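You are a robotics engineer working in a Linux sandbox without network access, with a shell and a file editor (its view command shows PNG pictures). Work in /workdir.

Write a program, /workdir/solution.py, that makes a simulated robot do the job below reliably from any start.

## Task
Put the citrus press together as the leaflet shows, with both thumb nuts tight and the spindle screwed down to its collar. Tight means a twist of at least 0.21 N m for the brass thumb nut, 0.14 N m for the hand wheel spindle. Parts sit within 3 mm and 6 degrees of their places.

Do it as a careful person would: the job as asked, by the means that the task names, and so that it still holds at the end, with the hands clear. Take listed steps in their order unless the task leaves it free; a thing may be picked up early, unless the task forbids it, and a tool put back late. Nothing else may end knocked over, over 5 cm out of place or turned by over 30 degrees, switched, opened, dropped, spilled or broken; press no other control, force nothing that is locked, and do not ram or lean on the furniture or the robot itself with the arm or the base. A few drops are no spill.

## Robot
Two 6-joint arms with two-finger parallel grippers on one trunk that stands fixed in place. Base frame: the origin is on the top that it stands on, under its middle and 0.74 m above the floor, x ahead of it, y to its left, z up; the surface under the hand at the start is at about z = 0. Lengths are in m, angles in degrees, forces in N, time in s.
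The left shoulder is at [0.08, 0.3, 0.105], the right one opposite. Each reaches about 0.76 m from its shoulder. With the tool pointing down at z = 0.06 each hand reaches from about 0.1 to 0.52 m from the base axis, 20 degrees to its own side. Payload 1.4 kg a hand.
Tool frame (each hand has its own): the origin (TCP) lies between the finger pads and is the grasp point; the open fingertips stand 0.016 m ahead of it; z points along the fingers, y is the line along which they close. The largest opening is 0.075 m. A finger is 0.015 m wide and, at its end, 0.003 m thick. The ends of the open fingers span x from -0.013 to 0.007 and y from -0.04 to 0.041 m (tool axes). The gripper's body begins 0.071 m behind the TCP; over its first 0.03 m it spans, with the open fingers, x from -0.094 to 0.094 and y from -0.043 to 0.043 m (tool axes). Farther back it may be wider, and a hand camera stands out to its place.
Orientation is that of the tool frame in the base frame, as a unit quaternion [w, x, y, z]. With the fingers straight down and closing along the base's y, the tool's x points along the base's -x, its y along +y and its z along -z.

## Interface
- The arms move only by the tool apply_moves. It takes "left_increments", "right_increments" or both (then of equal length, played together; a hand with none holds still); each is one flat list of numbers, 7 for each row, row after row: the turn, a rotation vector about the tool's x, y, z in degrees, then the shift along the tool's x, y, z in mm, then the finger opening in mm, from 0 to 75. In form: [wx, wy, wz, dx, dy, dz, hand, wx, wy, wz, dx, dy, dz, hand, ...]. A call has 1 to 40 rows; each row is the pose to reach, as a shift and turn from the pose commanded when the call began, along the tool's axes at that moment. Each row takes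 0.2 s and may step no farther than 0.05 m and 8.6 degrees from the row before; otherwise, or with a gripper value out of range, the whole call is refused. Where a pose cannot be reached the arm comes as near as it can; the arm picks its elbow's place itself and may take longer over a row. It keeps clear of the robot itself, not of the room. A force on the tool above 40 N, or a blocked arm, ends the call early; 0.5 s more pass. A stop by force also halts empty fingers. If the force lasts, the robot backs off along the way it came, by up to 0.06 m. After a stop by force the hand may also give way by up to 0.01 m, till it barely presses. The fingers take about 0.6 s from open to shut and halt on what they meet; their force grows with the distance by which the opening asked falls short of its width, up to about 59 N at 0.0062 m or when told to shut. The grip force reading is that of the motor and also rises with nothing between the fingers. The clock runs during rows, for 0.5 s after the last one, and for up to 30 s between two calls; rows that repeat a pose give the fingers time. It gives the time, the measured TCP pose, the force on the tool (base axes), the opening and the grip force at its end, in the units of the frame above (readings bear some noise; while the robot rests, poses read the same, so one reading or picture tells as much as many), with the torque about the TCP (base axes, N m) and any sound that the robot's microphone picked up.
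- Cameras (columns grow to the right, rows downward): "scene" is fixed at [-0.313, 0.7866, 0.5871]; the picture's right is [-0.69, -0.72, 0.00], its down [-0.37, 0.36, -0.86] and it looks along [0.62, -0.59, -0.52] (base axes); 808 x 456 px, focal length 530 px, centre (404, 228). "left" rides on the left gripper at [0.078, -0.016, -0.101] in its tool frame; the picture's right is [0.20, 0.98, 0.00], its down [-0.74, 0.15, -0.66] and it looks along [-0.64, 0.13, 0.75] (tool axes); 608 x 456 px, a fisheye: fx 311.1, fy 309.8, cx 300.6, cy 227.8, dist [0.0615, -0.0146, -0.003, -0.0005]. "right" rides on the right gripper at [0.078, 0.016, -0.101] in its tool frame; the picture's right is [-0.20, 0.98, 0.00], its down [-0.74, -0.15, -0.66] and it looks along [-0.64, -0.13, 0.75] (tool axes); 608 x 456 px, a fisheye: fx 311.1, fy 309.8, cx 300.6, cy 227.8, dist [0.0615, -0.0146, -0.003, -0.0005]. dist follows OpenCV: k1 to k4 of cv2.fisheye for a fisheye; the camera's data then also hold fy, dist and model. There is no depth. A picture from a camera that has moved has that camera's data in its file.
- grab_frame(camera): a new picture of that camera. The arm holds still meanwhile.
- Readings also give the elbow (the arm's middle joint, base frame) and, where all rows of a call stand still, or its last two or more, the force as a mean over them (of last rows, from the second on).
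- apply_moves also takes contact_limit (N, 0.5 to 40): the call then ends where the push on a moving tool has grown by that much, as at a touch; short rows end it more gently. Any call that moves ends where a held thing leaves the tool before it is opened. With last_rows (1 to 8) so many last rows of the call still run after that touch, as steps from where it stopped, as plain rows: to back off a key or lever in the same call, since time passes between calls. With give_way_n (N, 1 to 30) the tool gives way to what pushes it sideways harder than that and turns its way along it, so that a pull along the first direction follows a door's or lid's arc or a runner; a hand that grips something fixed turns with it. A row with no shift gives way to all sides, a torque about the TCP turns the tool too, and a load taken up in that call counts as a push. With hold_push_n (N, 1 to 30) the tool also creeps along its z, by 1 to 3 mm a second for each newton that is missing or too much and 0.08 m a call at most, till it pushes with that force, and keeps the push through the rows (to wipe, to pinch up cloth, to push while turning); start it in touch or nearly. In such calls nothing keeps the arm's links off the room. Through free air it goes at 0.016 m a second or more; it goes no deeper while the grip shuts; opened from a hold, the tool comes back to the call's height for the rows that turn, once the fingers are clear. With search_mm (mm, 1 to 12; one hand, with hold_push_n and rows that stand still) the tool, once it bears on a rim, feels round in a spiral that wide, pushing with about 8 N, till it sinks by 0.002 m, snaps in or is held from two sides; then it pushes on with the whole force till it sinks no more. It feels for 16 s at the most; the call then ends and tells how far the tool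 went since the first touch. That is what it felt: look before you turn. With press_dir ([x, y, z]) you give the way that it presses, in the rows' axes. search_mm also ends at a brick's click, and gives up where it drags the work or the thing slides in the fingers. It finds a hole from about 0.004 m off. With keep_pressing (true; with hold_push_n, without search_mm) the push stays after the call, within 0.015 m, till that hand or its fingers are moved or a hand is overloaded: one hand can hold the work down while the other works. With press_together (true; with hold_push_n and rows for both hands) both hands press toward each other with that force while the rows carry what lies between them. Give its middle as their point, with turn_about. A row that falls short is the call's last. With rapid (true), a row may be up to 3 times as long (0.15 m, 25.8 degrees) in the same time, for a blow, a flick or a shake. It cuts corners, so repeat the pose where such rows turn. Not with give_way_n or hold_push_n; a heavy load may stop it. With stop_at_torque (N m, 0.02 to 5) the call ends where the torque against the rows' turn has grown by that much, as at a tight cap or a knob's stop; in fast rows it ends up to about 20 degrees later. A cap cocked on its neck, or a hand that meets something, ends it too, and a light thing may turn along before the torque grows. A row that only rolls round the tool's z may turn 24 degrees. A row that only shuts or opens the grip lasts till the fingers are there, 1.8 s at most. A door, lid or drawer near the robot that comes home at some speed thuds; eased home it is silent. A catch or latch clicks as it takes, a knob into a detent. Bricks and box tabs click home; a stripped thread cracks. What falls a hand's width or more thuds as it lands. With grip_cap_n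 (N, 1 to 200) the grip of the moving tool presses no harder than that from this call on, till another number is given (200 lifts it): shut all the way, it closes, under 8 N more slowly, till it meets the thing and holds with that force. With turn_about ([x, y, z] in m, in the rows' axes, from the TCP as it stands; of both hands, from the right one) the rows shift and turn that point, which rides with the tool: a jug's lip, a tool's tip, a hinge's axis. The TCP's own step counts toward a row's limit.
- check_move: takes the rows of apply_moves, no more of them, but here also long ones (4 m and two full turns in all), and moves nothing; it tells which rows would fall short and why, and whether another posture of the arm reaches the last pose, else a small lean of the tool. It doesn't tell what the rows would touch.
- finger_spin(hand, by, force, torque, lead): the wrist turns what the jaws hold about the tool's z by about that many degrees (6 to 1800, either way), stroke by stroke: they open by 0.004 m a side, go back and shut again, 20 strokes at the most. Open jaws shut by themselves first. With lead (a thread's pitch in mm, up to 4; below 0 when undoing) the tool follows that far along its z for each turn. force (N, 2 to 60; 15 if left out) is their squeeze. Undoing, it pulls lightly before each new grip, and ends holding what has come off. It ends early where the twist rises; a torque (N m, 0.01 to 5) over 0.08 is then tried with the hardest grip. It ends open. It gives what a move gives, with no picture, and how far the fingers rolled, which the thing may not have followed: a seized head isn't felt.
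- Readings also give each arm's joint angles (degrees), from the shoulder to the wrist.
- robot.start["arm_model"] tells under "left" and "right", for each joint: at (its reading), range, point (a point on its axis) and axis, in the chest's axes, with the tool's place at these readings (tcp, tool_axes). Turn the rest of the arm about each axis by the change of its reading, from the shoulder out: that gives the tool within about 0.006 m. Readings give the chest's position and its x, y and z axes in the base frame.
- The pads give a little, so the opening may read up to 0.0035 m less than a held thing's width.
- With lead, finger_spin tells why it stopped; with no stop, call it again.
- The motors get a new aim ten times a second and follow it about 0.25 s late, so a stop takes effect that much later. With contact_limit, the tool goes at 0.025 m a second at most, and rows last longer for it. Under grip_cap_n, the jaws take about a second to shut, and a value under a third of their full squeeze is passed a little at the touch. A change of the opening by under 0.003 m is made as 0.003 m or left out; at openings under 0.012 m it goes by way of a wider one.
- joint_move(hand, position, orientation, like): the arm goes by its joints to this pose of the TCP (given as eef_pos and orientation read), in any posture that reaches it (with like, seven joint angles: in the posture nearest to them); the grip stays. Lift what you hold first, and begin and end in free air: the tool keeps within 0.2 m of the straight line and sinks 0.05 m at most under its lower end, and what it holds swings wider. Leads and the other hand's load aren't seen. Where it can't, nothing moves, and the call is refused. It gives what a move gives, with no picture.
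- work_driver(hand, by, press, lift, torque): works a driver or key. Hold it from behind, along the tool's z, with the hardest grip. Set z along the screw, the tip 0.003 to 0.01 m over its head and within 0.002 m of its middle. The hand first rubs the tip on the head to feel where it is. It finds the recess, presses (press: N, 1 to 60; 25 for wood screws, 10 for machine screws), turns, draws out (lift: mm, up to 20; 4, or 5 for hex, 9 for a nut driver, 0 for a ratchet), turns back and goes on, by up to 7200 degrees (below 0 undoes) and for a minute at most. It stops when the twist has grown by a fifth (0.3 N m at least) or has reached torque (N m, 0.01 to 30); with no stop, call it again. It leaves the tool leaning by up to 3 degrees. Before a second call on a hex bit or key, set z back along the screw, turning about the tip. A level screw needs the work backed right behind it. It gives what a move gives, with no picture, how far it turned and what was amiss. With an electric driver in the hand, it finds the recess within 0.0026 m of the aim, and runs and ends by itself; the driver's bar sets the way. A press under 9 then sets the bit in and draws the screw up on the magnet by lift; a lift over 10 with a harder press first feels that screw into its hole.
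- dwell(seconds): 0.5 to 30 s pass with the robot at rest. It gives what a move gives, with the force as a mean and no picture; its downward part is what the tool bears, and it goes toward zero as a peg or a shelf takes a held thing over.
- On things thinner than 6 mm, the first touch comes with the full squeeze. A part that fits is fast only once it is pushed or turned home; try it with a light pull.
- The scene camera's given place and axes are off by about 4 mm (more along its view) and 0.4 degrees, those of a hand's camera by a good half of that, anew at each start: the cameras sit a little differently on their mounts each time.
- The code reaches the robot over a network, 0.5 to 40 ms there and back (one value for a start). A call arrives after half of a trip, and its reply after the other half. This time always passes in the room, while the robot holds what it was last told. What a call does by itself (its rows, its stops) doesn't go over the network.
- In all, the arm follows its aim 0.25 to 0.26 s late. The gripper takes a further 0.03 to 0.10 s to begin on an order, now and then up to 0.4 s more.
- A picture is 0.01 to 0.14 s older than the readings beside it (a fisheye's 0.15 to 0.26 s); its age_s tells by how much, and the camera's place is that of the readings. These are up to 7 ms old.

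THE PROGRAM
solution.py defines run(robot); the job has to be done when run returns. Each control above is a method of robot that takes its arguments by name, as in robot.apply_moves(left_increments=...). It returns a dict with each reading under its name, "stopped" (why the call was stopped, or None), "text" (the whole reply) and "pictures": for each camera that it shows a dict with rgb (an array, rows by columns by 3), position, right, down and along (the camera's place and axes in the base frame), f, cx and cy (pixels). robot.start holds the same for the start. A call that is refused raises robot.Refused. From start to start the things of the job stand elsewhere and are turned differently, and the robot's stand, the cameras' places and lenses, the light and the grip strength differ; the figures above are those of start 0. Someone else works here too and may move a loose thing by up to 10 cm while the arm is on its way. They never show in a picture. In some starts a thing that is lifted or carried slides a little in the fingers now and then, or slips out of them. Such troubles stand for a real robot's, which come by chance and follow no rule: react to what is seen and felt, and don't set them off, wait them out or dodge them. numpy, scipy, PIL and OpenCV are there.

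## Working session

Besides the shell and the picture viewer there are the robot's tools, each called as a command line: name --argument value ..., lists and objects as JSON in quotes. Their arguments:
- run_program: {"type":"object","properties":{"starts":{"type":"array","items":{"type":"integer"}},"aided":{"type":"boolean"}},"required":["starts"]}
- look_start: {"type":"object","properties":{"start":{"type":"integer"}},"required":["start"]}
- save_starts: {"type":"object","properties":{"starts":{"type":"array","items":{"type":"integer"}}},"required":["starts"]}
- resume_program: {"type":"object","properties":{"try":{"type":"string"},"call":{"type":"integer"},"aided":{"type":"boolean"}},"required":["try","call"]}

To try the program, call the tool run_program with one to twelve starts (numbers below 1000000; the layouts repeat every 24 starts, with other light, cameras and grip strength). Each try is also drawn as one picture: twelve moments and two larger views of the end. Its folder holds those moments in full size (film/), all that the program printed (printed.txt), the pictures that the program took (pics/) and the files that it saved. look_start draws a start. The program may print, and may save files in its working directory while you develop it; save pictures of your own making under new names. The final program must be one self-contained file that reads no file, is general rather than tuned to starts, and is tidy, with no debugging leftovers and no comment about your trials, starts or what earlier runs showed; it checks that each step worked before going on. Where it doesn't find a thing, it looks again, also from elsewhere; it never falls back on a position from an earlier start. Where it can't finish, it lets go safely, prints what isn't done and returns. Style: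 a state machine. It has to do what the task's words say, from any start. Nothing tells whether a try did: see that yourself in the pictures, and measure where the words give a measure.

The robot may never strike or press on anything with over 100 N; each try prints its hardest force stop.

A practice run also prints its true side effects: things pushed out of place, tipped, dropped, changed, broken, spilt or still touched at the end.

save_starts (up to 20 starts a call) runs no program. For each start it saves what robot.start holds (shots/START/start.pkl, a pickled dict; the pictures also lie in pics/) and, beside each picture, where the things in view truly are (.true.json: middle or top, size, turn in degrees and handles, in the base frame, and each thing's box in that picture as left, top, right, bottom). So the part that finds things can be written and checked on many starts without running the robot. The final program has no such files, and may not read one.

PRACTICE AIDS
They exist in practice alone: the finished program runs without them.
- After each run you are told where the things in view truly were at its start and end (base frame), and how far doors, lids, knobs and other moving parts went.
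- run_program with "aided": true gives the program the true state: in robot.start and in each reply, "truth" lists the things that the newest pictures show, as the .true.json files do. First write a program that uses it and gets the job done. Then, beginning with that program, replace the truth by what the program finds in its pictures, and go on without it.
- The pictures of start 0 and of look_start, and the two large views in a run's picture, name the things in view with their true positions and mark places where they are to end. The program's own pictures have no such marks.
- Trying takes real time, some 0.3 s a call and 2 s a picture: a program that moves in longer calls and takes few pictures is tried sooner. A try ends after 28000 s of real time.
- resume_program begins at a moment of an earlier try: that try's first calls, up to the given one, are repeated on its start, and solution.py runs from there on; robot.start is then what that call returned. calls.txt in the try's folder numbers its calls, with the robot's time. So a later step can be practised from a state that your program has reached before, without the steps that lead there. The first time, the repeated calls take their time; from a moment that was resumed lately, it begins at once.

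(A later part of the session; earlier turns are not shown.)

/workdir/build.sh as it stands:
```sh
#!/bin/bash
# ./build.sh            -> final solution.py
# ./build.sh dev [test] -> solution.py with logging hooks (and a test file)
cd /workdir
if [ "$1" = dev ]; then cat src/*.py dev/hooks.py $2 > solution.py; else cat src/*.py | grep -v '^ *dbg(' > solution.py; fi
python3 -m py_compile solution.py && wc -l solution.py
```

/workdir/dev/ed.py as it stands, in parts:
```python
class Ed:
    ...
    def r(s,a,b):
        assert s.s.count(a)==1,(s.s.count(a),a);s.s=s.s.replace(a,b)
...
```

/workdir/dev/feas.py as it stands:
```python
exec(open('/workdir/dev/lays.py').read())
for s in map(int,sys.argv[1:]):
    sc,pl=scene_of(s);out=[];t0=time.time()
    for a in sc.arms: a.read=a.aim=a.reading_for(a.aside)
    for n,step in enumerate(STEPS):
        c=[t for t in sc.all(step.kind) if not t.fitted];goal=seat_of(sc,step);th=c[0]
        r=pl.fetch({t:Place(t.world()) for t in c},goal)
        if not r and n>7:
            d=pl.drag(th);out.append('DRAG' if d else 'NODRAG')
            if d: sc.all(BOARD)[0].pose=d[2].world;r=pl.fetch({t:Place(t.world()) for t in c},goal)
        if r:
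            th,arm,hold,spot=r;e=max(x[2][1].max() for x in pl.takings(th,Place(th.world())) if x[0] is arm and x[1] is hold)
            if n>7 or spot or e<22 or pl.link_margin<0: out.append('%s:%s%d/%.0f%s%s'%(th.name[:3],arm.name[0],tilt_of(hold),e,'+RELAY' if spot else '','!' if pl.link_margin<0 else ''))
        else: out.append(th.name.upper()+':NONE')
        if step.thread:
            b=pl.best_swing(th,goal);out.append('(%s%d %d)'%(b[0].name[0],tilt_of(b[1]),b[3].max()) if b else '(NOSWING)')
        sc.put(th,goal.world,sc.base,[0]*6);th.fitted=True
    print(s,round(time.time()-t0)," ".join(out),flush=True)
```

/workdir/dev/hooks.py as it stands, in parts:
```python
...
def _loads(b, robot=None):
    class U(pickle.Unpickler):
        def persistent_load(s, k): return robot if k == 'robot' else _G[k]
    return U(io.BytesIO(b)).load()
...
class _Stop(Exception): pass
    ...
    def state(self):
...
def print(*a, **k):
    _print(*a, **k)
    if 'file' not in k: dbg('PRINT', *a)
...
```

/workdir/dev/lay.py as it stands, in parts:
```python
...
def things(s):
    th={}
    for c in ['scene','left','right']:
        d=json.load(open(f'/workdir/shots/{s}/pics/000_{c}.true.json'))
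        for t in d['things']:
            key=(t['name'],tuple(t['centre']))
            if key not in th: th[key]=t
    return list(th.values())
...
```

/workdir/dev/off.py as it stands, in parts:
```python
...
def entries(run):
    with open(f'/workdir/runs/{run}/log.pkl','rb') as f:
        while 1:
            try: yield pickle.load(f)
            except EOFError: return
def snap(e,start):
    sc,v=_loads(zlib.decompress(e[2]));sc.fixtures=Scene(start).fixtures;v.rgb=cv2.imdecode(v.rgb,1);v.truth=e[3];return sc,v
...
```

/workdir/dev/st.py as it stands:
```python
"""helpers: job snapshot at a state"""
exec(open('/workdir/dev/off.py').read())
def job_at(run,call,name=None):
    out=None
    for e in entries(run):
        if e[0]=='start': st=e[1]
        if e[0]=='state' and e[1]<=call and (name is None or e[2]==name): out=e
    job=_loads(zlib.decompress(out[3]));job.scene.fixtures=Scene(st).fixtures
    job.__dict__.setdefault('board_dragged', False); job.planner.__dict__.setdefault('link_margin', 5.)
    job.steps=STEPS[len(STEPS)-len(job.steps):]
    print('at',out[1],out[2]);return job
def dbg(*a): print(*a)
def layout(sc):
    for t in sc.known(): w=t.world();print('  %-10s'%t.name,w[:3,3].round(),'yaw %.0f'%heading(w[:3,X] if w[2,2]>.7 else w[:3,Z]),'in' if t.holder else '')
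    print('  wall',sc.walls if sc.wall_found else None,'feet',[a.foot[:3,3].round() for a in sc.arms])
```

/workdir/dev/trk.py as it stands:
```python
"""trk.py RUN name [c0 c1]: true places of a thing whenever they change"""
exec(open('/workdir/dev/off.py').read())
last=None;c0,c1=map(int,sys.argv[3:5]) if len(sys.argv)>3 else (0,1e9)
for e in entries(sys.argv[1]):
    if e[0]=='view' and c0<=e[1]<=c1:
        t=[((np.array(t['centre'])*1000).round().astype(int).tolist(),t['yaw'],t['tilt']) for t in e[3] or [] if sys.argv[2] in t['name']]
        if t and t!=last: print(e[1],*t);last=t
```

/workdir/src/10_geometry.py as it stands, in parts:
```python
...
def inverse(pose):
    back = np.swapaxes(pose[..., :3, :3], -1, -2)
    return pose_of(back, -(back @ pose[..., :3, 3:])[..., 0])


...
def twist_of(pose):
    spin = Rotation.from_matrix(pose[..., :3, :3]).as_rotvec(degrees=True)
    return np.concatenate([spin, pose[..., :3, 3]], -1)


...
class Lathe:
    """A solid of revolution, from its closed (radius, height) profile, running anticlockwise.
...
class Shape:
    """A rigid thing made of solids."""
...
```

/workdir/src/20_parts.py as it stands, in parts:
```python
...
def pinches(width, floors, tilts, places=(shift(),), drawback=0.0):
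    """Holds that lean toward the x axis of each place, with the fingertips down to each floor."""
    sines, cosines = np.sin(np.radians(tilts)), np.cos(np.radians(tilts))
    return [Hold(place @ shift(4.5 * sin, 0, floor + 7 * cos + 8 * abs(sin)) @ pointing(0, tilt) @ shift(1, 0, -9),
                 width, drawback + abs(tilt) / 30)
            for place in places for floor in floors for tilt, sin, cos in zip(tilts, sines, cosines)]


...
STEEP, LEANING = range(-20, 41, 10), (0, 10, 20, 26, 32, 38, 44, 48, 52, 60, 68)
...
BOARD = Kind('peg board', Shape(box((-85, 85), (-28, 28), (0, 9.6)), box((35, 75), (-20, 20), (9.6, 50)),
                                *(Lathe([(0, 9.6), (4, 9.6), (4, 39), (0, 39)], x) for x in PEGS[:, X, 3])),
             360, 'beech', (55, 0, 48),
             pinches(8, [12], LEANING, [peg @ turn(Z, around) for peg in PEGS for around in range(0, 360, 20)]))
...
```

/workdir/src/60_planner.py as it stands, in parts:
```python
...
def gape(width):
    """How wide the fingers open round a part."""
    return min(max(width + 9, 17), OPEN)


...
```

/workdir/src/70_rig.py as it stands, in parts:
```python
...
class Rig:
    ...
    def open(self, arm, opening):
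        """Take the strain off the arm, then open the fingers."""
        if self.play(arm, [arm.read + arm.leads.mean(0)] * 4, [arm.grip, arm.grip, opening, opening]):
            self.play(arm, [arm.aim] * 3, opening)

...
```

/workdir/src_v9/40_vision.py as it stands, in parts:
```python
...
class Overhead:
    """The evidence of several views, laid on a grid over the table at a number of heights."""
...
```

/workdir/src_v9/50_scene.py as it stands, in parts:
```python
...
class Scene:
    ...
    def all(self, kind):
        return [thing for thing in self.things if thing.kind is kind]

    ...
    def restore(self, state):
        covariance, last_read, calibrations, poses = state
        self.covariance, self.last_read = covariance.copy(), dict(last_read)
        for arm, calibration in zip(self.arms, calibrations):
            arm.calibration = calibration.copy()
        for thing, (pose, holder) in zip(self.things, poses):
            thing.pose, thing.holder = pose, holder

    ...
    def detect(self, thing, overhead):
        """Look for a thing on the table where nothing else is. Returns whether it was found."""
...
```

```bash
cd /workdir; cat > dev/ed_tmp.py <<'EOF'
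exec(open('dev/ed.py').read())
with Ed('src/60_planner.py') as e:
    e.r("gape(hold.width), alone=True)[0] > 1]","gape(hold.width + 8), alone=True)[0] > 1]")
with Ed('src/20_parts.py') as e:
    e.r("Lathe([(0, 9.6), (4, 9.6), (4, 39), (0, 39)], x)","Lathe([(0, 9.6), (3.7, 9.6), (3.7, 36.5), (0, 38.5)], x, (2,))")
    e.r("pinches(8, [12], LEANING, [peg","pinches(7.4, [9], LEANING, [peg")
EOF
python3 dev/ed_tmp.py
cat > dev/boarddet.py <<'EOF'
exec(open('/workdir/dev/st.py').read())
full=BOARD.shape;bare=Shape(*full.solids[:2])
for run in sys.argv[1:]:
    V=[];job=None
    for e in entries(run):
        if e[0]=='start': st=e[1]
        if e[0]=='view': V.append(snap(e,st)[1])
        if e[0]=='state' and e[2]=='choose':
            job=_loads(zlib.decompress(e[3]));break
    sc=job.scene;sc.fixtures=Scene(st).fixtures
    for v in V: v.arm=sc.arms[v.arm.side<0];v.lens=v.arm.lens
    b=sc.all(BOARD)[0];p0=b.pose
    for t in sc.things[2:]: t.pose=None
    oh=Overhead(sc,V);s0=sc.state();out=[]
    for sh in (bare,full):
        BOARD.shape=sh;sc.restore(s0)
        ok=sc.detect(b,oh);out.append((ok,round(b.agreement,2),twist_of(inverse(p0)@b.pose)[2:5].round(1) if ok else None))
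    print(run,out,flush=True)
EOF
(python3 dev/boarddet.py 019_start36 019_start37 019_start38 019_start39 019_start40 019_start42 019_start43 019_start44 019_start45 019_start46 019_start47 018_start24 018_start25 018_start26 018_start27 018_start28 > /tmp/b1.txt 2>&1 &) ; python3 dev/feas.py 11; sleep 45; cat /tmp/b1.txt
```

```text
11 5 yok:l38/31 nut:l44/29 (r68 120) nut:l44/23 (r68 82) DRAG spi:r30/30+RELAY (r76 112)
019_start36 [(True, np.float64(0.73), array([-0.1,  0.1, -0.1])), (True, np.float64(0.56), array([-0. , -0.1, -0.3]))]
019_start37 [(True, np.float64(0.57), array([ 0.1, -0.2, -0.1])), (True, np.float64(0.48), array([ 0.1, -0.1, -0.1]))]
019_start38 [(True, np.float64(0.7), array([ 0., -0., -0.])), (True, np.float64(0.57), array([-0., -0., -0.]))]
019_start39 [(True, np.float64(0.57), array([-0. , -0.2,  0. ])), (True, np.float64(0.44), array([-0. , -0.3,  0. ]))]
019_start40 [(True, np.float64(0.64), array([-0. ,  0.1,  0.2])), (True, np.float64(0.55), array([-0. , -0.1,  0.4]))]
019_start42 [(True, np.float64(0.75), array([ 0. , -0.1,  0. ])), (True, np.float64(0.62), array([ 0. , -0.1,  0. ]))]
019_start43 [(True, np.float64(0.69), array([-0. , -0.3,  0.3])), (True, np.float64(0.57), array([0. , 0.1, 0.2]))]
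019_start44 [(True, np.float64(0.7), array([-0. ,  0. ,  0.1])), (True, np.float64(0.58), array([0.1, 0. , 0.1]))]
019_start45 [(True, np.float64(0.66), array([-0. ,  0. , -0.3])), (True, np.float64(0.55), array([ 0. , -0. , -0.4]))]
019_start46 [(True, np.float64(0.57), array([-0.1, -0. , -0.6])), (True, np.float64(0.45), array([-0.1,  0.2, -0.7]))]
```

```bash
cd /workdir; cat > dev/ed_tmp.py <<'EOF'
exec(open('dev/ed.py').read())
with Ed('src/20_parts.py') as e:
    e.r("for around in range(0, 360, 20)]))","for around in range(0, 360, 20)]), agreement=0.27)")
EOF
python3 dev/ed_tmp.py; echo "RESUME=('019_start59',612,'choose')" > dev/t_res.py; ./build.sh dev; cd /tmp/w; cp /workdir/solution.py .; timeout 500 python3 /workdir/dev/fake2.py 12 13 2>&1 | tail -15; cd /workdir; ./build.sh dev dev/t_res.py; tail -30 runs/019_start59/dbg.txt
```

```text
2586 solution.py
The press is put together.
time 1554 cpu 17 left []
The press is put together.
time 1545 cpu 30 left []
2587 solution.py
[652 1715s] choose cpu 107
[652 1715s] PRINT Looking again for the spindle.
[652 1715s] search cpu 107
[658 1728s] choose cpu 109
[658 1728s] reach spindle right tilt 28 w 75.0  cpu 111
[661 1738s]     see 661 r spin:0.27
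[661 1738s]     see 661 r spin:0.32
[661 1738s]     see 661 r spin:0.30
[661 1738s]     see 661 r leaf:0.41 peg :0.59
[661 1738s] PRINT reach: the right arm cannot reach there
[661 1738s] recover cpu 111
[662 1740s] choose cpu 111
[662 1740s] PRINT Looking again for the spindle.
[662 1740s] search cpu 111
[668 1759s] choose cpu 114
[668 1759s] reach spindle right tilt 27 w 75.0  cpu 115
[670 1767s]     see 670 r spin:0.34
[670 1767s]     see 670 r spin:0.37
[670 1767s]     see 670 r spin:0.37
[670 1767s]     see 670 r leaf:0.32 peg :0.70
[676 1777s]     see 676 r spin:0.38
[676 1777s]     see 676 r spin:0.39
[676 1777s]     see 676 r spin:0.40
[676 1777s]     see 676 r leaf:0.25 peg :0.54
[680 1782s] push_aside cpu 116
[682 1789s] PRINT Looking again for the spindle.
[682 1789s] search cpu 116
[688 1800s] choose cpu 119
[688 1800s] finish cpu 119
[689 1807s] PRINT Not done: spindle
```

resume_program --try "019_start59" --call 612 --aided true

```text
start 59: the program ran to its end; ended at 2043 s after 155 calls; force stops 0; side effects: none; picture: runs/020_start59/film.png
truly, at the start (base frame, m): press base middle [0.239, 0.181, 0.121], turned -49.0 degrees; steel juice cup middle [0.185, 0.435, 0.025], turned -155.0 degrees; yellow pulp sieve middle [0.3, 0.462, 0.013], turned -8.0 degrees; funnel cradle middle [0.14, 0.603, 0.006], turned 6.0 degrees; press funnel middle [0.499, 0.289, 0.022], turned 23.0 degrees; orange reamer cone middle [0.239, 0.006, 0.021], turned -90.0 degrees; press dome middle [0.112, -0.145, 0.029], turned 52.0 degrees; green yoke middle [0.368, 0.674, 0.007], turned 108.0 degrees; long black sleeve middle [0.558, 0.132, 0.055], turned -116.0 degrees; long black sleeve middle [0.535, 0.085, 0.055], turned -116.0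 degrees; hand wheel spindle middle [0.569, 0.037, 0.016], turned 82.0 degrees; brass thumb nut middle [0.375, -0.022, 0.008], turned 106.0 degrees; brass thumb nut middle [0.447, -0.059, 0.008], turned 166.0 degrees; beech peg board middle [0.531, 0.076, 0.025], turned -116.0 degrees; leaflet middle [0.591, 0.576, 0.133], turned -91.0 degrees
truly, at the end (base frame, m): press base middle [0.239, 0.181, 0.121], turned -49.0 degrees; steel juice cup middle [0.239, 0.181, 0.043], turned 141.0 degrees; yellow pulp sieve middle [0.24, 0.181, 0.067], turned -102.0 degrees; funnel cradle middle [0.238, 0.181, 0.118], turned -49.0 degrees; press funnel middle [0.238, 0.181, 0.118], turned 45.0 degrees; press dome middle [0.238, 0.179, 0.159], turned 142.0 degrees; green yoke middle [0.238, 0.182, 0.221], turned -49.0 degrees; long black sleeve middle [0.286, 0.126, 0.169], turned -145.0 degrees; long black sleeve middle [0.192, 0.235, 0.169], turned -33.0 degrees; hand wheel spindle middle [0.238, 0.182, 0.229], turned -74.0 degrees; brass thumb nut middle [0.192, 0.235, 0.236], turned 62.0 degrees
Looking again for the spindle.
The press is put together.
time 2043 cpu 16 left []
```

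```bash
cd /workdir; grep -v " see " runs/020_start59/dbg.txt | head -70; python3 dev/trk.py 020_start59 board | head -30
```

```text
[612 1615s] choose cpu 2
[612 1615s] PRINT Looking again for the spindle.
[612 1615s] search cpu 2
[618 1624s] choose cpu 5
[618 1624s] reach peg board right tilt 48 w 7.4 relay cpu 6
[629 1652s] grasp cpu 7
[630 1653s]   gripped peg board 8.4 of 7.4
[630 1653s] set_down cpu 7
[631 1656s] release cpu 7
[633 1659s] choose cpu 7
[633 1659s] reach spindle right tilt 30 w 48 relay cpu 7
[641 1672s] grasp cpu 8
[642 1673s]   gripped spindle 49.8 of 48
[643 1676s] deliver cpu 8
[644 1676s]   in hand True [1.6 3.7 0.3 1.  0.9 1.1]
[645 1681s] set_down cpu 8
[646 1685s] release cpu 8
[648 1689s] choose cpu 8
[648 1689s] reach spindle right tilt 68 w 48  cpu 8
[663 1716s] grasp cpu 10
[664 1718s]   gripped spindle 48.5 of 48
[665 1721s] deliver cpu 10
[666 1721s]   in hand True [-0.1 -0.1 -0.5 -0.5 -0.4  1.4]
[668 1728s] line_up cpu 11
[669 1728s]   in hand True [-0.2 -2.2 -0.3  0.2 -0.5  0.9]
[669 1728s]   miss 4.34 sd [0.23 0.54 0.15]
[674 1733s]   in hand True [-0.3 -2.4 -0.2  0.2 -0.5  0.7]
[674 1733s]   miss 1.41 sd [0.22 0.52 0.15]
[679 1741s] lower cpu 12
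[680 1743s]   sink 33.0 radius 0 -> 34.41 [-0.97 -0.58]
[680 1743s] start_thread cpu 12
[681 1744s]   push 28.94
[682 1745s]   push 14.18
[683 1746s]   push 9.37
[684 1748s]   push 9.67
[685 1753s]   started 97.5 9.92
[685 1753s] release cpu 12
[687 1757s] check cpu 12
[688 1757s]   sits rise 9.9 aside 0.1 tilt 1.3 [([238, 182, 239], -171.0, 0)]
[688 1757s]   sits rise 9.9 aside 0.1 tilt 1.3 [([238, 182, 239], -171.0, 0)]
[688 1757s] choose cpu 12
[688 1757s] take_up cpu 12
[690 1764s]   swing right tilt 76 112.5
[694 1770s] screw cpu 13
[695 1776s]   stroke 9.3 open 49.0 swung 112 Tz 0.02
[699 1790s]   stroke 8.8 open 48.1 swung 112 Tz 0.00
[702 1803s]   stroke 8.3 open 49.0 swung 112 Tz 0.04
[705 1815s]   stroke 7.7 open 49.8 swung 112 Tz -0.03
[710 1830s]   stroke 7.2 open 48.5 swung 112 Tz -0.03
[712 1836s]   height 6.87 of 6.61 [([238, 182, 236], -6.0, 0)]
[713 1842s]   stroke 6.9 open 48.8 swung 112 Tz -0.08
[715 1854s]   stroke 6.3 open 49.6 swung 112 Tz -0.00
[717 1865s]   stroke 5.8 open 49.6 swung 112 Tz -0.03
[719 1876s]   stroke 5.2 open 48.3 swung 112 Tz 0.08
[723 1890s]   stroke 4.7 open 49.2 swung 112 Tz 0.02
[725 1895s]   height 4.29 of 4.13 [([238, 182, 233], 152.0, 0)]
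[726 1902s]   stroke 4.3 open 49.6 swung 112 Tz -0.06
[728 1913s]   stroke 3.7 open 48.3 swung 112 Tz -0.06
[731 1926s]   stroke 3.2 open 49.2 swung 112 Tz -0.01
[733 1937s]   stroke 2.7 open 49.8 swung 112 Tz 0.11
[737 1951s]   stroke 2.1 open 48.3 swung 112 Tz -0.03
[740 1957s]   height 1.78 of 1.56 [([238, 182, 231], -33.0, 0)]
[741 1964s]   stroke 1.8 open 49.2 swung 112 Tz 0.03
[743 1975s]   stroke 1.2 open 49.8 swung 112 Tz -0.03
[745 1986s]   stroke 0.7 open 48.3 swung 112 Tz -0.08
[749 2000s]   stroke 0.2 open 49.4 swung 112 Tz -0.03
[753 2007s]   height -0.20 of -0.40 [([238, 182, 229], -74.0, 0)]
[753 2007s] tighten cpu 15
[757 2022s]   tighten True swung 8 Tz 0.16 - 0.08 grip 20.4
[760 2026s]     [([238, 182, 229], -74.0, 0)]
614 ([528, 74, 25], -116.0, 0)
635 ([507, 102, 25], -129.0, 0)
```

View /workdir/runs/020_start59/film.png

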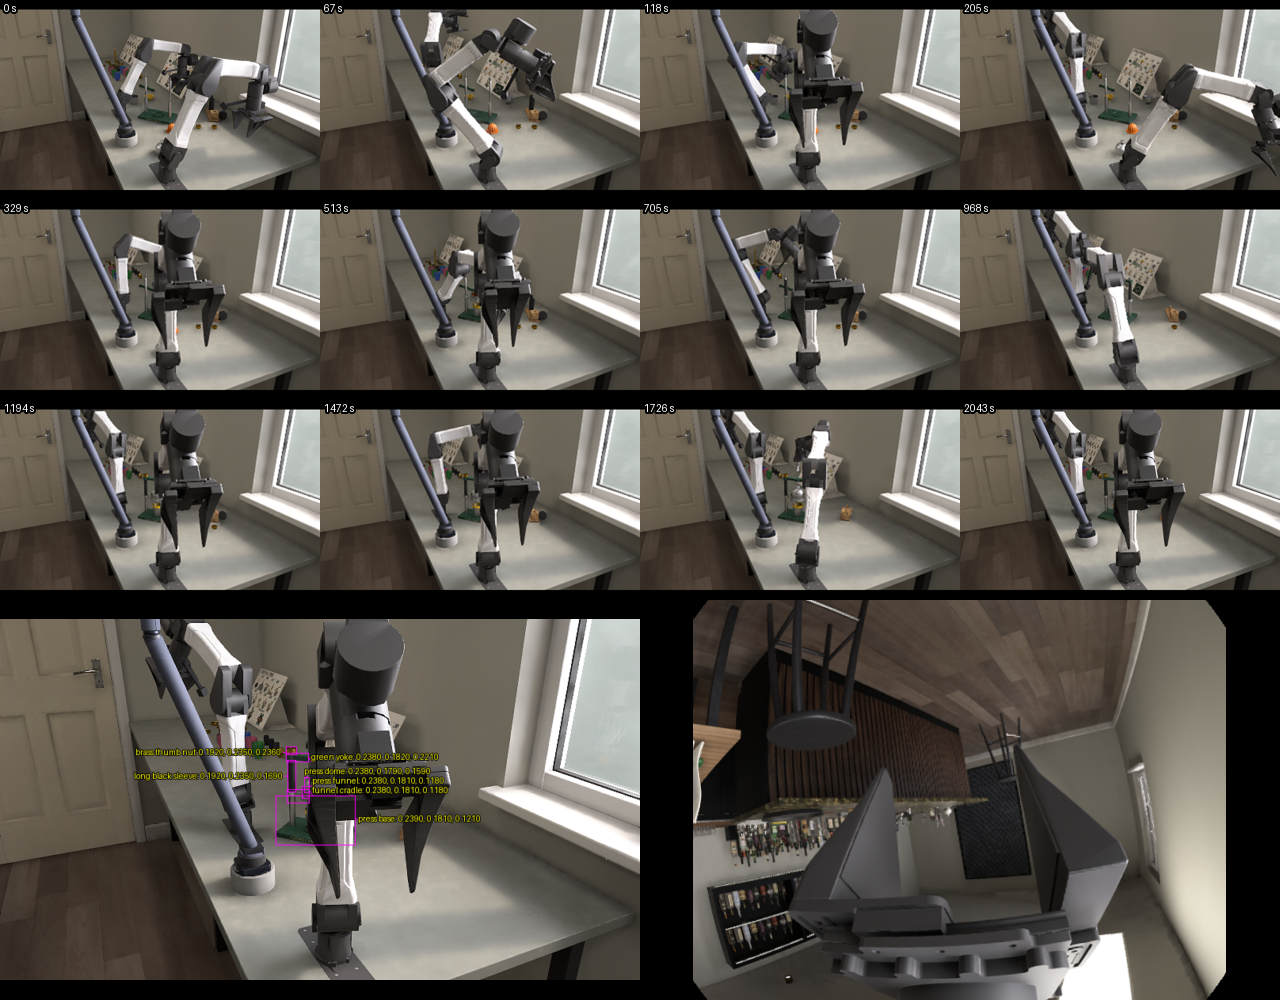

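```bash
cd /workdir; rm -rf src_v10; cp -r src src_v10; ./build.sh dev; df -h /workdir | tail -1
```

```text
2586 solution.py
/dev/vda        252G   11G   71G  13% /
```

run_program --starts '[48,49,50,51,52,53,54,55,62,65,66,83]' --aided true

```text
start 48: the program ran to its end; ended at 1679 s after 600 calls; force stops 0; side effects: none; picture: runs/021_start48/film.png
truly, at the start (base frame, m): press base middle [0.307, 0.029, 0.121], turned -95.0 degrees; steel juice cup middle [0.166, 0.151, 0.025], turned 4.0 degrees; yellow pulp sieve middle [0.282, 0.266, 0.013], turned -61.0 degrees; funnel cradle middle [0.167, 0.446, 0.006], turned -10.0 degrees; press funnel middle [0.138, -0.082, 0.022], turned -130.0 degrees; orange reamer cone middle [0.458, 0.072, 0.021], turned -145.0 degrees; press dome middle [0.346, -0.336, 0.029], turned 41.0 degrees; green yoke middle [0.417, 0.273, 0.007], turned -109.0 degrees; long black sleeve middle [0.419, -0.08, 0.055], turned -89.0 degrees; long black sleeve middle [0.42, -0.132, 0.055], turned -89.0 degrees; hand wheel spindle middle [0.22, -0.296, 0.016], turned -31.0 degrees; brass thumb nut middle [0.125, 0.09, 0.008], turned 0.0 degrees; brass thumb nut middle [0.589, 0.008, 0.008], turned 73.0 degrees; beech peg board middle [0.42, -0.142, 0.025], turned -89.0 degrees; leaflet middle [0.585, 0.399, 0.133], turned -93.0 degrees
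truly, at the end (base frame, m): press base middle [0.307, 0.029, 0.121], turned -95.0 degrees; funnel cradle middle [0.306, 0.029, 0.118], turned -95.0 degrees; press funnel middle [0.306, 0.029, 0.118], turned -101.0 degrees; orange reamer cone middle [0.306, 0.03, 0.147], turned -143.0 degrees; press dome middle [0.306, 0.028, 0.159], turned 25.0 degrees; green yoke middle [0.306, 0.029, 0.221], turned -95.0 degrees; long black sleeve middle [0.313, 0.101, 0.169], turned -43.0 degrees; long black sleeve middle [0.3, -0.042, 0.169], turned -65.0 degrees; hand wheel spindle middle [0.306, 0.029, 0.229], turned -162.0 degrees; brass thumb nut middle [0.313, 0.101, 0.236], turned 116.0 degrees; brass thumb nut middle [0.3, -0.043, 0.236], turned 111.0 degrees
Looking again for the spindle.
The press is put together.
time 1680 cpu 68 left []

start 49: the program ran to its end; ended at 1873 s after 701 calls; force stops 0; side effects: none; picture: runs/021_start49/film.png
truly, at the start (base frame, m): press base middle [0.434, 0.142, 0.121], turned -13.0 degrees; steel juice cup middle [0.218, 0.3, 0.025], turned 153.0 degrees; yellow pulp sieve middle [0.155, 0.162, 0.013], turned -33.0 degrees; funnel cradle middle [0.335, 0.364, 0.006], turned 79.0 degrees; press funnel middle [0.272, 0.2, 0.022], turned 7.0 degrees; orange reamer cone middle [0.193, 0.061, 0.021], turned 148.0 degrees; press dome middle [0.28, -0.277, 0.029], turned 61.0 degrees; green yoke middle [0.434, 0.544, 0.007], turned -92.0 degrees; long black sleeve middle [0.488, -0.038, 0.055], turned -108.0 degrees; long black sleeve middle [0.472, -0.088, 0.055], turned -108.0 degrees; hand wheel spindle middle [0.315, 0.01, 0.016], turned -124.0 degrees; brass thumb nut middle [0.327, -0.115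, 0.008], turned 162.0 degrees; brass thumb nut middle [0.087, 0.001, 0.008], turned 86.0 degrees; beech peg board middle [0.469, -0.097, 0.025], turned -108.0 degrees; leaflet middle [0.587, 0.456, 0.133], turned -91.0 degrees
truly, at the end (base frame, m): press base middle [0.434, 0.142, 0.121], turned -13.0 degrees; steel juice cup middle [0.433, 0.141, 0.043], turned 125.0 degrees; yellow pulp sieve middle [0.433, 0.142, 0.067], turned 37.0 degrees; funnel cradle middle [0.434, 0.143, 0.118], turned -13.0 degrees; press funnel middle [0.433, 0.142, 0.118], turned -4.0 degrees; press dome middle [0.432, 0.142, 0.159], turned -148.0 degrees; green yoke middle [0.434, 0.141, 0.221], turned 167.0 degrees; long black sleeve middle [0.363, 0.158, 0.169], turned -92.0 degrees; long black sleeve middle [0.504, 0.125, 0.169], turned -87.0 degrees; hand wheel spindle middle [0.434, 0.141, 0.229], turned -109.0 degrees; brass thumb nut middle [0.364, 0.159, 0.236], turned -152.0 degrees; brass thumb nut middle [0.504, 0.126, 0.236], turned -148.0 degrees
reach: the fingers do not get round the dome
line_up: the left arm cannot reach there
retreat: the left arm cannot reach there
The press is put together.
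time 1873 cpu 73 left []

start 50: the program ran to its end; ended at 1610 s after 594 calls; force stops 0; side effects: none; picture: runs/021_start50/film.png
truly, at the start (base frame, m): press base middle [0.246, 0.007, 0.121], turned -180.0 degrees; steel juice cup middle [0.187, 0.243, 0.025], turned -99.0 degrees; yellow pulp sieve middle [0.201, 0.368, 0.013], turned 15.0 degrees; funnel cradle middle [0.32, 0.323, 0.006], turned -88.0 degrees; press funnel middle [0.292, -0.126, 0.022], turned -63.0 degrees; orange reamer cone middle [0.014, -0.126, 0.021], turned 92.0 degrees; press dome middle [0.247, -0.274, 0.029], turned 121.0 degrees; green yoke middle [0.426, 0.382, 0.007], turned 97.0 degrees; long black sleeve middle [0.404, -0.034, 0.055], turned -95.0 degrees; long black sleeve middle [0.4, -0.086, 0.055], turned -95.0 degrees; hand wheel spindle middle [0.463, 0.098, 0.016], turned 85.0 degrees; brass thumb nut middle [0.269, 0.105, 0.008], turned -91.0 degrees; brass thumb nut middle [0.498, 0.0, 0.008], turned 57.0 degrees; leaflet middle [0.569, 0.351, 0.133], turned -91.0 degrees; beech peg board middle [0.399, -0.096, 0.025], turned -95.0 degrees
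truly, at the end (base frame, m): press base middle [0.246, 0.007, 0.121], turned -180.0 degrees; steel juice cup middle [0.247, 0.007, 0.043], turned -71.0 degrees; yellow pulp sieve middle [0.246, 0.008, 0.067], turned -134.0 degrees; funnel cradle middle [0.246, 0.008, 0.118], turned 0.0 degrees; press funnel middle [0.246, 0.007, 0.118], turned -87.0 degrees; press dome middle [0.247, 0.006, 0.159], turned -166.0 degrees; green yoke middle [0.246, 0.007, 0.221], turned 0.0 degrees; long black sleeve middle [0.174, 0.006, 0.169], turned -113.0 degrees; long black sleeve middle [0.318, 0.007, 0.169], turned -97.0 degrees; hand wheel spindle middle [0.246, 0.007, 0.229], turned 165.0 degrees; brass thumb nut middle [0.318, 0.007, 0.236], turned -14.0 degrees; brass thumb nut middle [0.174, 0.007, 0.236], turned 46.0 degrees
reach: the left hand finds no way there for the cradle
The press is put together.
time 1610 cpu 71 left []

start 51: the program ran to its end; ended at 1716 s after 627 calls; force stops 0; side effects: none; picture: runs/021_start51/film.png
truly, at the start (base frame, m): press base middle [0.324, -0.065, 0.121], turned 95.0 degrees; steel juice cup middle [0.17, -0.054, 0.025], turned 85.0 degrees; yellow pulp sieve middle [0.168, 0.095, 0.013], turned -14.0 degrees; funnel cradle middle [0.291, 0.157, 0.006], turned -99.0 degrees; press funnel middle [0.165, -0.193, 0.022], turned 168.0 degrees; orange reamer cone middle [0.375, -0.276, 0.021], turned -68.0 degrees; press dome middle [0.214, -0.526, 0.029], turned 4.0 degrees; green yoke middle [0.439, 0.122, 0.007], turned 88.0 degrees; long black sleeve middle [0.482, -0.326, 0.055], turned -98.0 degrees; long black sleeve middle [0.474, -0.378, 0.055], turned -98.0 degrees; hand wheel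 spindle middle [0.534, -0.496, 0.016], turned -6.0 degrees; brass thumb nut middle [0.339, -0.471, 0.008], turned -29.0 degrees; brass thumb nut middle [0.518, -0.157, 0.008], turned 140.0 degrees; beech peg board middle [0.473, -0.388, 0.025], turned -98.0 degrees; leaflet middle [0.589, 0.17, 0.133], turned -90.0 degrees; gold top knob middle [0.42, 0.545, 0.022], turned 90.0 degrees
truly, at the end (base frame, m): press base middle [0.324, -0.065, 0.121], turned 95.0 degrees; steel juice cup middle [0.324, -0.065, 0.043], turned -120.0 degrees; yellow pulp sieve middle [0.324, -0.066, 0.067], turned -69.0 degrees; funnel cradle middle [0.324, -0.066, 0.118], turned -85.0 degrees; press funnel middle [0.324, -0.065, 0.118], turned -119.0 degrees; orange reamer cone middle [0.323, -0.066, 0.147], turned -131.0 degrees; press dome middle [0.324, -0.065, 0.159], turned 17.0 degrees; green yoke middle [0.323, -0.065, 0.221], turned 94.0 degrees; long black sleeve middle [0.318, 0.006, 0.169], turned -10.0 degrees; long black sleeve middle [0.329, -0.137, 0.169], turned -106.0 degrees; hand wheel spindle middle [0.323, -0.065, 0.229], turned -153.0 degrees; brass thumb nut middle [0.318, 0.007, 0.236], turned 124.0 degrees; brass thumb nut middle [0.33, -0.137, 0.236], turned 160.0 degrees
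grasp: the fingers have not closed on the dome as they should
Looking again for the dome.
The press is put together.
time 1716 cpu 68 left []

start 52: the simulator could not run this start; take another

start 53: the program ran to its end; ended at 2038 s after 788 calls; force stops 0; side effects: none; picture: runs/021_start53/film.png
truly, at the start (base frame, m): press base middle [0.486, 0.036, 0.121], turned -34.0 degrees; steel juice cup middle [0.299, 0.143, 0.025], turned 115.0 degrees; yellow pulp sieve middle [0.551, 0.172, 0.013], turned 148.0 degrees; funnel cradle middle [0.58, 0.374, 0.006], turned -111.0 degrees; press funnel middle [0.366, 0.317, 0.022], turned -17.0 degrees; orange reamer cone middle [0.047, 0.101, 0.021], turned 168.0 degrees; press dome middle [0.335, -0.08, 0.029], turned -169.0 degrees; green yoke middle [0.671, 0.273, 0.007], turned -126.0 degrees; long black sleeve middle [0.241, 0.066, 0.055], turned -113.0 degrees; long black sleeve middle [0.221, 0.018, 0.055], turned -113.0 degrees; hand wheel spindle middle [0.248, -0.175, 0.016], turned -29.0 degrees; brass thumb nut middle [0.068, -0.169, 0.008], turned -45.0 degrees; brass thumb nut middle [0.425, -0.063, 0.008], turned -116.0 degrees; beech peg board middle [0.217, 0.009, 0.025], turned -113.0 degrees; leaflet middle [0.808, 0.186, 0.133], turned -137.0 degrees
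truly, at the end (base frame, m): press base middle [0.486, 0.036, 0.121], turned -34.0 degrees; steel juice cup middle [0.486, 0.036, 0.043], turned 141.0 degrees; yellow pulp sieve middle [0.487, 0.036, 0.067], turned 159.0 degrees; funnel cradle middle [0.485, 0.036, 0.118], turned 146.0 degrees; press funnel middle [0.485, 0.037, 0.118], turned -68.0 degrees; press dome middle [0.484, 0.039, 0.159], turned -112.0 degrees; green yoke middle [0.486, 0.036, 0.221], turned 147.0 degrees; long black sleeve middle [0.546, -0.004, 0.169], turned 177.0 degrees; long black sleeve middle [0.426, 0.077, 0.169], turned -132.0 degrees; hand wheel spindle middle [0.486, 0.036, 0.229], turned -76.0 degrees; brass thumb nut middle [0.426, 0.076, 0.236], turned 40.0 degrees; brass thumb nut middle [0.546, -0.004, 0.236], turned -110.0 degrees
screw: the fingers do not come to rest round the nut
The press is put together.
time 2038 cpu 96 left []

start 54: the program ran to its end; ended at 677 s after 334 calls; force stops 0; side effects: none; picture: runs/021_start54/film.png
truly, at the start (base frame, m): press base middle [0.317, 0.231, 0.121], turned -104.0 degrees; steel juice cup middle [0.174, 0.331, 0.025], turned -154.0 degrees; yellow pulp sieve middle [0.137, 0.448, 0.013], turned 107.0 degrees; funnel cradle middle [0.33, 0.44, 0.006], turned -90.0 degrees; press funnel middle [0.143, 0.008, 0.022], turned 20.0 degrees; orange reamer cone middle [0.072, -0.097, 0.021], turned -83.0 degrees; press dome middle [0.299, 0.049, 0.029], turned -80.0 degrees; green yoke middle [0.41, 0.471, 0.007], turned -87.0 degrees; long black sleeve middle [0.539, 0.076, 0.055], turned -119.0 degrees; long black sleeve middle [0.514, 0.03, 0.055], turned -119.0 degrees; hand wheel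 spindle middle [0.328, -0.26, 0.016], turned -60.0 degrees; brass thumb nut middle [0.293, -0.138, 0.008], turned -54.0 degrees; brass thumb nut middle [0.491, 0.163, 0.008], turned -151.0 degrees; leaflet middle [0.564, 0.422, 0.133], turned -93.0 degrees; beech peg board middle [0.509, 0.022, 0.025], turned -119.0 degrees
truly, at the end (base frame, m): press base middle [0.317, 0.231, 0.121], turned -104.0 degrees; steel juice cup middle [0.318, 0.23, 0.043], turned 132.0 degrees; yellow pulp sieve middle [0.317, 0.231, 0.067], turned 3.0 degrees; funnel cradle middle [0.317, 0.231, 0.118], turned -104.0 degrees; press funnel middle [0.317, 0.23, 0.118], turned 95.0 degrees; press dome middle [0.316, 0.23, 0.159], turned -90.0 degrees; green yoke middle [0.278, -0.053, 0.007], turned -25.0 degrees; long black sleeve middle [0.299, 0.161, 0.169], turned -150.0 degrees; hand wheel spindle middle [0.328, -0.26, 0.016], turned -60.0 degrees
deliver: the left hand finds no way there for the yoke
deliver: the left hand finds no way there for the yoke
deliver: the left hand finds no way there for the yoke
deliver: the left hand finds no way there for the yoke
deliver: the left hand finds no way there for the yoke
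deliver: the left hand finds no way there for the yoke
deliver: the left hand finds no way there for the yoke
deliver: the left hand finds no way there for the yoke
Not done: yoke, nut, nut, spindle
time 677 cpu 51 left ['yoke', 'nut']

start 55: the program ran to its end; ended at 1648 s after 590 calls; force stops 0; side effects: none; picture: runs/021_start55/film.png
truly, at the start (base frame, m): press base middle [0.311, 0.098, 0.121], turned -89.0 degrees; steel juice cup middle [0.19, 0.216, 0.025], turned 135.0 degrees; yellow pulp sieve middle [0.199, 0.473, 0.013], turned 37.0 degrees; funnel cradle middle [0.353, 0.351, 0.006], turned -92.0 degrees; press funnel middle [0.543, -0.075, 0.022], turned -45.0 degrees; orange reamer cone middle [0.122, 0.061, 0.021], turned -85.0 degrees; press dome middle [0.277, -0.399, 0.029], turned 151.0 degrees; green yoke middle [0.451, 0.444, 0.007], turned 93.0 degrees; long black sleeve middle [0.364, -0.131, 0.055], turned -80.0 degrees; long black sleeve middle [0.373, -0.182, 0.055], turned -80.0 degrees; hand wheel spindle middle [0.44, 0.041, 0.016], turned -11.0 degrees; brass thumb nut middle [0.213, 0.036, 0.008], turned -8.0 degrees; brass thumb nut middle [0.232, -0.269, 0.008], turned 24.0 degrees; beech peg board middle [0.374, -0.192, 0.025], turned -80.0 degrees; leaflet middle [0.587, 0.355, 0.133], turned -90.0 degrees
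truly, at the end (base frame, m): press base middle [0.31, 0.098, 0.121], turned -89.0 degrees; steel juice cup middle [0.311, 0.097, 0.043], turned 23.0 degrees; yellow pulp sieve middle [0.311, 0.097, 0.067], turned -23.0 degrees; funnel cradle middle [0.31, 0.098, 0.118], turned -89.0 degrees; press funnel middle [0.31, 0.098, 0.118], turned -65.0 degrees; press dome middle [0.311, 0.099, 0.159], turned -103.0 degrees; green yoke middle [0.31, 0.098, 0.221], turned 91.0 degrees; long black sleeve middle [0.309, 0.17, 0.169], turned -78.0 degrees; hand wheel spindle middle [0.31, 0.098, 0.229], turned 169.0 degrees; brass thumb nut middle [0.31, 0.17, 0.236], turned 1.0 degrees; brass thumb nut middle [0.311, 0.026, 0.236], turned 138.0 degrees
reach: there is no room for the hand at the spindle
The press is put together.
time 1648 cpu 65 left []

start 62: the program ran to its end; ended at 1661 s after 604 calls; force stops 0; side effects: none; picture: runs/021_start62/film.png
truly, at the start (base frame, m): press base middle [0.321, 0.262, 0.121], turned -89.0 degrees; steel juice cup middle [0.145, 0.377, 0.025], turned -153.0 degrees; yellow pulp sieve middle [0.479, 0.269, 0.013], turned 26.0 degrees; funnel cradle middle [0.104, 0.529, 0.006], turned -54.0 degrees; orange reamer cone middle [0.061, 0.126, 0.021], turned 119.0 degrees; press dome middle [0.305, 0.093, 0.029], turned 115.0 degrees; green yoke middle [0.364, 0.592, 0.007], turned 97.0 degrees; long black sleeve middle [0.442, 0.087, 0.055], turned -107.0 degrees; long black sleeve middle [0.427, 0.037, 0.055], turned -107.0 degrees; hand wheel spindle middle [0.494, -0.049, 0.016], turned 29.0 degrees; brass thumb nut middle [0.292, 0.449, 0.008], turned -54.0 degrees; brass thumb nut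 middle [0.225, -0.134, 0.008], turned 42.0 degrees; beech peg board middle [0.424, 0.027, 0.025], turned -107.0 degrees; leaflet middle [0.541, 0.598, 0.133], turned -100.0 degrees
truly, at the end (base frame, m): press base middle [0.321, 0.262, 0.121], turned -89.0 degrees; steel juice cup middle [0.322, 0.263, 0.043], turned -145.0 degrees; yellow pulp sieve middle [0.321, 0.262, 0.067], turned 116.0 degrees; funnel cradle middle [0.32, 0.263, 0.118], turned 91.0 degrees; press funnel middle [0.32, 0.262, 0.118], turned -11.0 degrees; orange reamer cone middle [0.32, 0.262, 0.147], turned -83.0 degrees; press dome middle [0.32, 0.264, 0.159], turned 160.0 degrees; green yoke middle [0.32, 0.262, 0.221], turned 91.0 degrees; long black sleeve middle [0.321, 0.19, 0.169], turned -60.0 degrees; long black sleeve middle [0.319, 0.334, 0.169], turned -112.0 degrees; hand wheel spindle middle [0.32, 0.262, 0.229], turned -126.0 degrees; brass thumb nut middle [0.321, 0.19, 0.236], turned -45.0 degrees; brass thumb nut middle [0.32, 0.334, 0.236], turned 74.0 degrees
Looking again for the funnel.
The press is put together.
time 1661 cpu 68 left []

start 65: the program ran to its end; ended at 1897 s after 680 calls; force stops 0; side effects: none; picture: runs/021_start65/film.png
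truly, at the start (base frame, m): press base middle [0.47, 0.178, 0.121], turned 122.0 degrees; steel juice cup middle [0.449, 0.483, 0.025], turned -4.0 degrees; yellow pulp sieve middle [0.394, 0.347, 0.013], turned 67.0 degrees; funnel cradle middle [0.575, 0.391, 0.006], turned -110.0 degrees; press funnel middle [0.245, 0.148, 0.022], turned 43.0 degrees; orange reamer cone middle [0.507, -0.036, 0.021], turned -59.0 degrees; press dome middle [0.156, 0.034, 0.029], turned -86.0 degrees; green yoke middle [0.669, 0.284, 0.007], turned 52.0 degrees; long black sleeve middle [0.296, -0.053, 0.055], turned -148.0 degrees; long black sleeve middle [0.252, -0.08, 0.055], turned -148.0 degrees; hand wheel spindle middle [0.113, -0.11, 0.016], turned -69.0 degrees; brass thumb nut middle [0.372, 0.08, 0.008], turned 102.0 degrees; brass thumb nut middle [0.329, 0.257, 0.008], turned -11.0 degrees; beech peg board middle [0.243, -0.085, 0.025], turned -148.0 degrees
truly, at the end (base frame, m): press base middle [0.47, 0.178, 0.121], turned 122.0 degrees; steel juice cup middle [0.47, 0.179, 0.043], turned 5.0 degrees; yellow pulp sieve middle [0.47, 0.178, 0.067], turned 46.0 degrees; funnel cradle middle [0.469, 0.178, 0.118], turned -58.0 degrees; press funnel middle [0.468, 0.178, 0.118], turned -7.0 degrees; press dome middle [0.47, 0.178, 0.159], turned 21.0 degrees; green yoke middle [0.47, 0.178, 0.221], turned -59.0 degrees; long black sleeve middle [0.507, 0.117, 0.169], turned -74.0 degrees; long black sleeve middle [0.432, 0.239, 0.169], turned -114.0 degrees; hand wheel spindle middle [0.47, 0.178, 0.229], turned -139.0 degrees; brass thumb nut middle [0.432, 0.239, 0.236], turned 111.0 degrees; brass thumb nut middle [0.508, 0.117, 0.236], turned 24.0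 degrees
tighten: the fingers do not come to rest round the nut
reach: the right hand finds no way there for the spindle
reach: the right hand finds no way there for the spindle
reach: the right hand finds no way there for the spindle
reach: the right hand finds no way there for the spindle
reach: the right hand finds no way there for the spindle
reach: the right hand finds no way there for the spindle
The press is put together.
time 1897 cpu 144 left []

start 66: the program ran to its end; ended at 1669 s after 617 calls; force stops 0; side effects: none; picture: runs/021_start66/film.png
truly, at the start (base frame, m): press base middle [0.225, 0.169, 0.121], turned -178.0 degrees; steel juice cup middle [0.51, 0.209, 0.025], turned 90.0 degrees; yellow pulp sieve middle [0.407, 0.272, 0.013], turned -19.0 degrees; funnel cradle middle [0.231, 0.45, 0.006], turned -65.0 degrees; press funnel middle [0.175, -0.004, 0.022], turned -88.0 degrees; orange reamer cone middle [0.213, -0.162, 0.021], turned -98.0 degrees; press dome middle [0.329, -0.151, 0.029], turned -175.0 degrees; green yoke middle [0.408, 0.485, 0.007], turned -93.0 degrees; long black sleeve middle [0.464, 0.001, 0.055], turned -103.0 degrees; long black sleeve middle [0.452, -0.05, 0.055], turned -103.0 degrees; hand wheel spindle middle [0.496, -0.107, 0.021], turned 180.0 degrees; brass thumb nut middle [0.288, -0.239, 0.008], turned 176.0 degrees; brass thumb nut middle [0.339, 0.012, 0.008], turned -20.0 degrees; beech peg board middle [0.449, -0.06, 0.025], turned -103.0 degrees; leaflet middle [0.58, 0.479, 0.133], turned -94.0 degrees
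truly, at the end (base frame, m): press base middle [0.224, 0.169, 0.121], turned -178.0 degrees; steel juice cup middle [0.224, 0.168, 0.043], turned -58.0 degrees; yellow pulp sieve middle [0.225, 0.168, 0.067], turned -92.0 degrees; funnel cradle middle [0.224, 0.168, 0.118], turned -178.0 degrees; press funnel middle [0.224, 0.169, 0.118], turned -84.0 degrees; press dome middle [0.224, 0.167, 0.159], turned 175.0 degrees; green yoke middle [0.224, 0.169, 0.221], turned -178.0 degrees; long black sleeve middle [0.297, 0.171, 0.169], turned -87.0 degrees; long black sleeve middle [0.152, 0.165, 0.169], turned 10.0 degrees; hand wheel spindle middle [0.224, 0.169, 0.229], turned -72.0 degrees; brass thumb nut middle [0.153, 0.166, 0.236], turned 93.0 degrees; brass thumb nut middle [0.296, 0.171, 0.236], turned -31.0 degrees
Looking again for the yoke.
The press is put together.
time 1669 cpu 65 left []

start 83: the program ran to its end; ended at 1828 s after 699 calls; force stops 0; side effects: none; picture: runs/021_start83/film.png
truly, at the start (base frame, m): press base middle [0.239, 0.181, 0.121], turned -49.0 degrees; steel juice cup middle [0.185, 0.435, 0.025], turned -155.0 degrees; yellow pulp sieve middle [0.3, 0.462, 0.013], turned -8.0 degrees; funnel cradle middle [0.14, 0.603, 0.006], turned 6.0 degrees; press funnel middle [0.499, 0.289, 0.022], turned 23.0 degrees; orange reamer cone middle [0.239, 0.006, 0.021], turned -90.0 degrees; press dome middle [0.112, -0.145, 0.029], turned 52.0 degrees; green yoke middle [0.368, 0.674, 0.007], turned 108.0 degrees; long black sleeve middle [0.558, 0.132, 0.055], turned -116.0 degrees; long black sleeve middle [0.535, 0.085, 0.055], turned -116.0 degrees; hand wheel spindle middle [0.569, 0.037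, 0.016], turned 82.0 degrees; brass thumb nut middle [0.375, -0.022, 0.008], turned 106.0 degrees; brass thumb nut middle [0.447, -0.059, 0.008], turned 166.0 degrees; beech peg board middle [0.531, 0.076, 0.025], turned -116.0 degrees; leaflet middle [0.591, 0.576, 0.133], turned -91.0 degrees
truly, at the end (base frame, m): press base middle [0.239, 0.181, 0.121], turned -49.0 degrees; steel juice cup middle [0.239, 0.182, 0.043], turned 141.0 degrees; yellow pulp sieve middle [0.239, 0.181, 0.067], turned 78.0 degrees; funnel cradle middle [0.238, 0.181, 0.118], turned -49.0 degrees; press funnel middle [0.238, 0.182, 0.118], turned -9.0 degrees; press dome middle [0.239, 0.182, 0.159], turned 116.0 degrees; green yoke middle [0.238, 0.181, 0.221], turned -49.0 degrees; long black sleeve middle [0.286, 0.126, 0.169], turned -123.0 degrees; long black sleeve middle [0.192, 0.235, 0.169], turned -55.0 degrees; hand wheel spindle middle [0.238, 0.181, 0.229], turned -41.0 degrees; brass thumb nut middle [0.192, 0.235, 0.236], turned 70.0 degrees; brass thumb nut middle [0.286, 0.126, 0.236], turned 143.0 degrees
Looking again for the funnel.
Looking again for the spindle.
The press is put together.
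time 1828 cpu 81 left []
```

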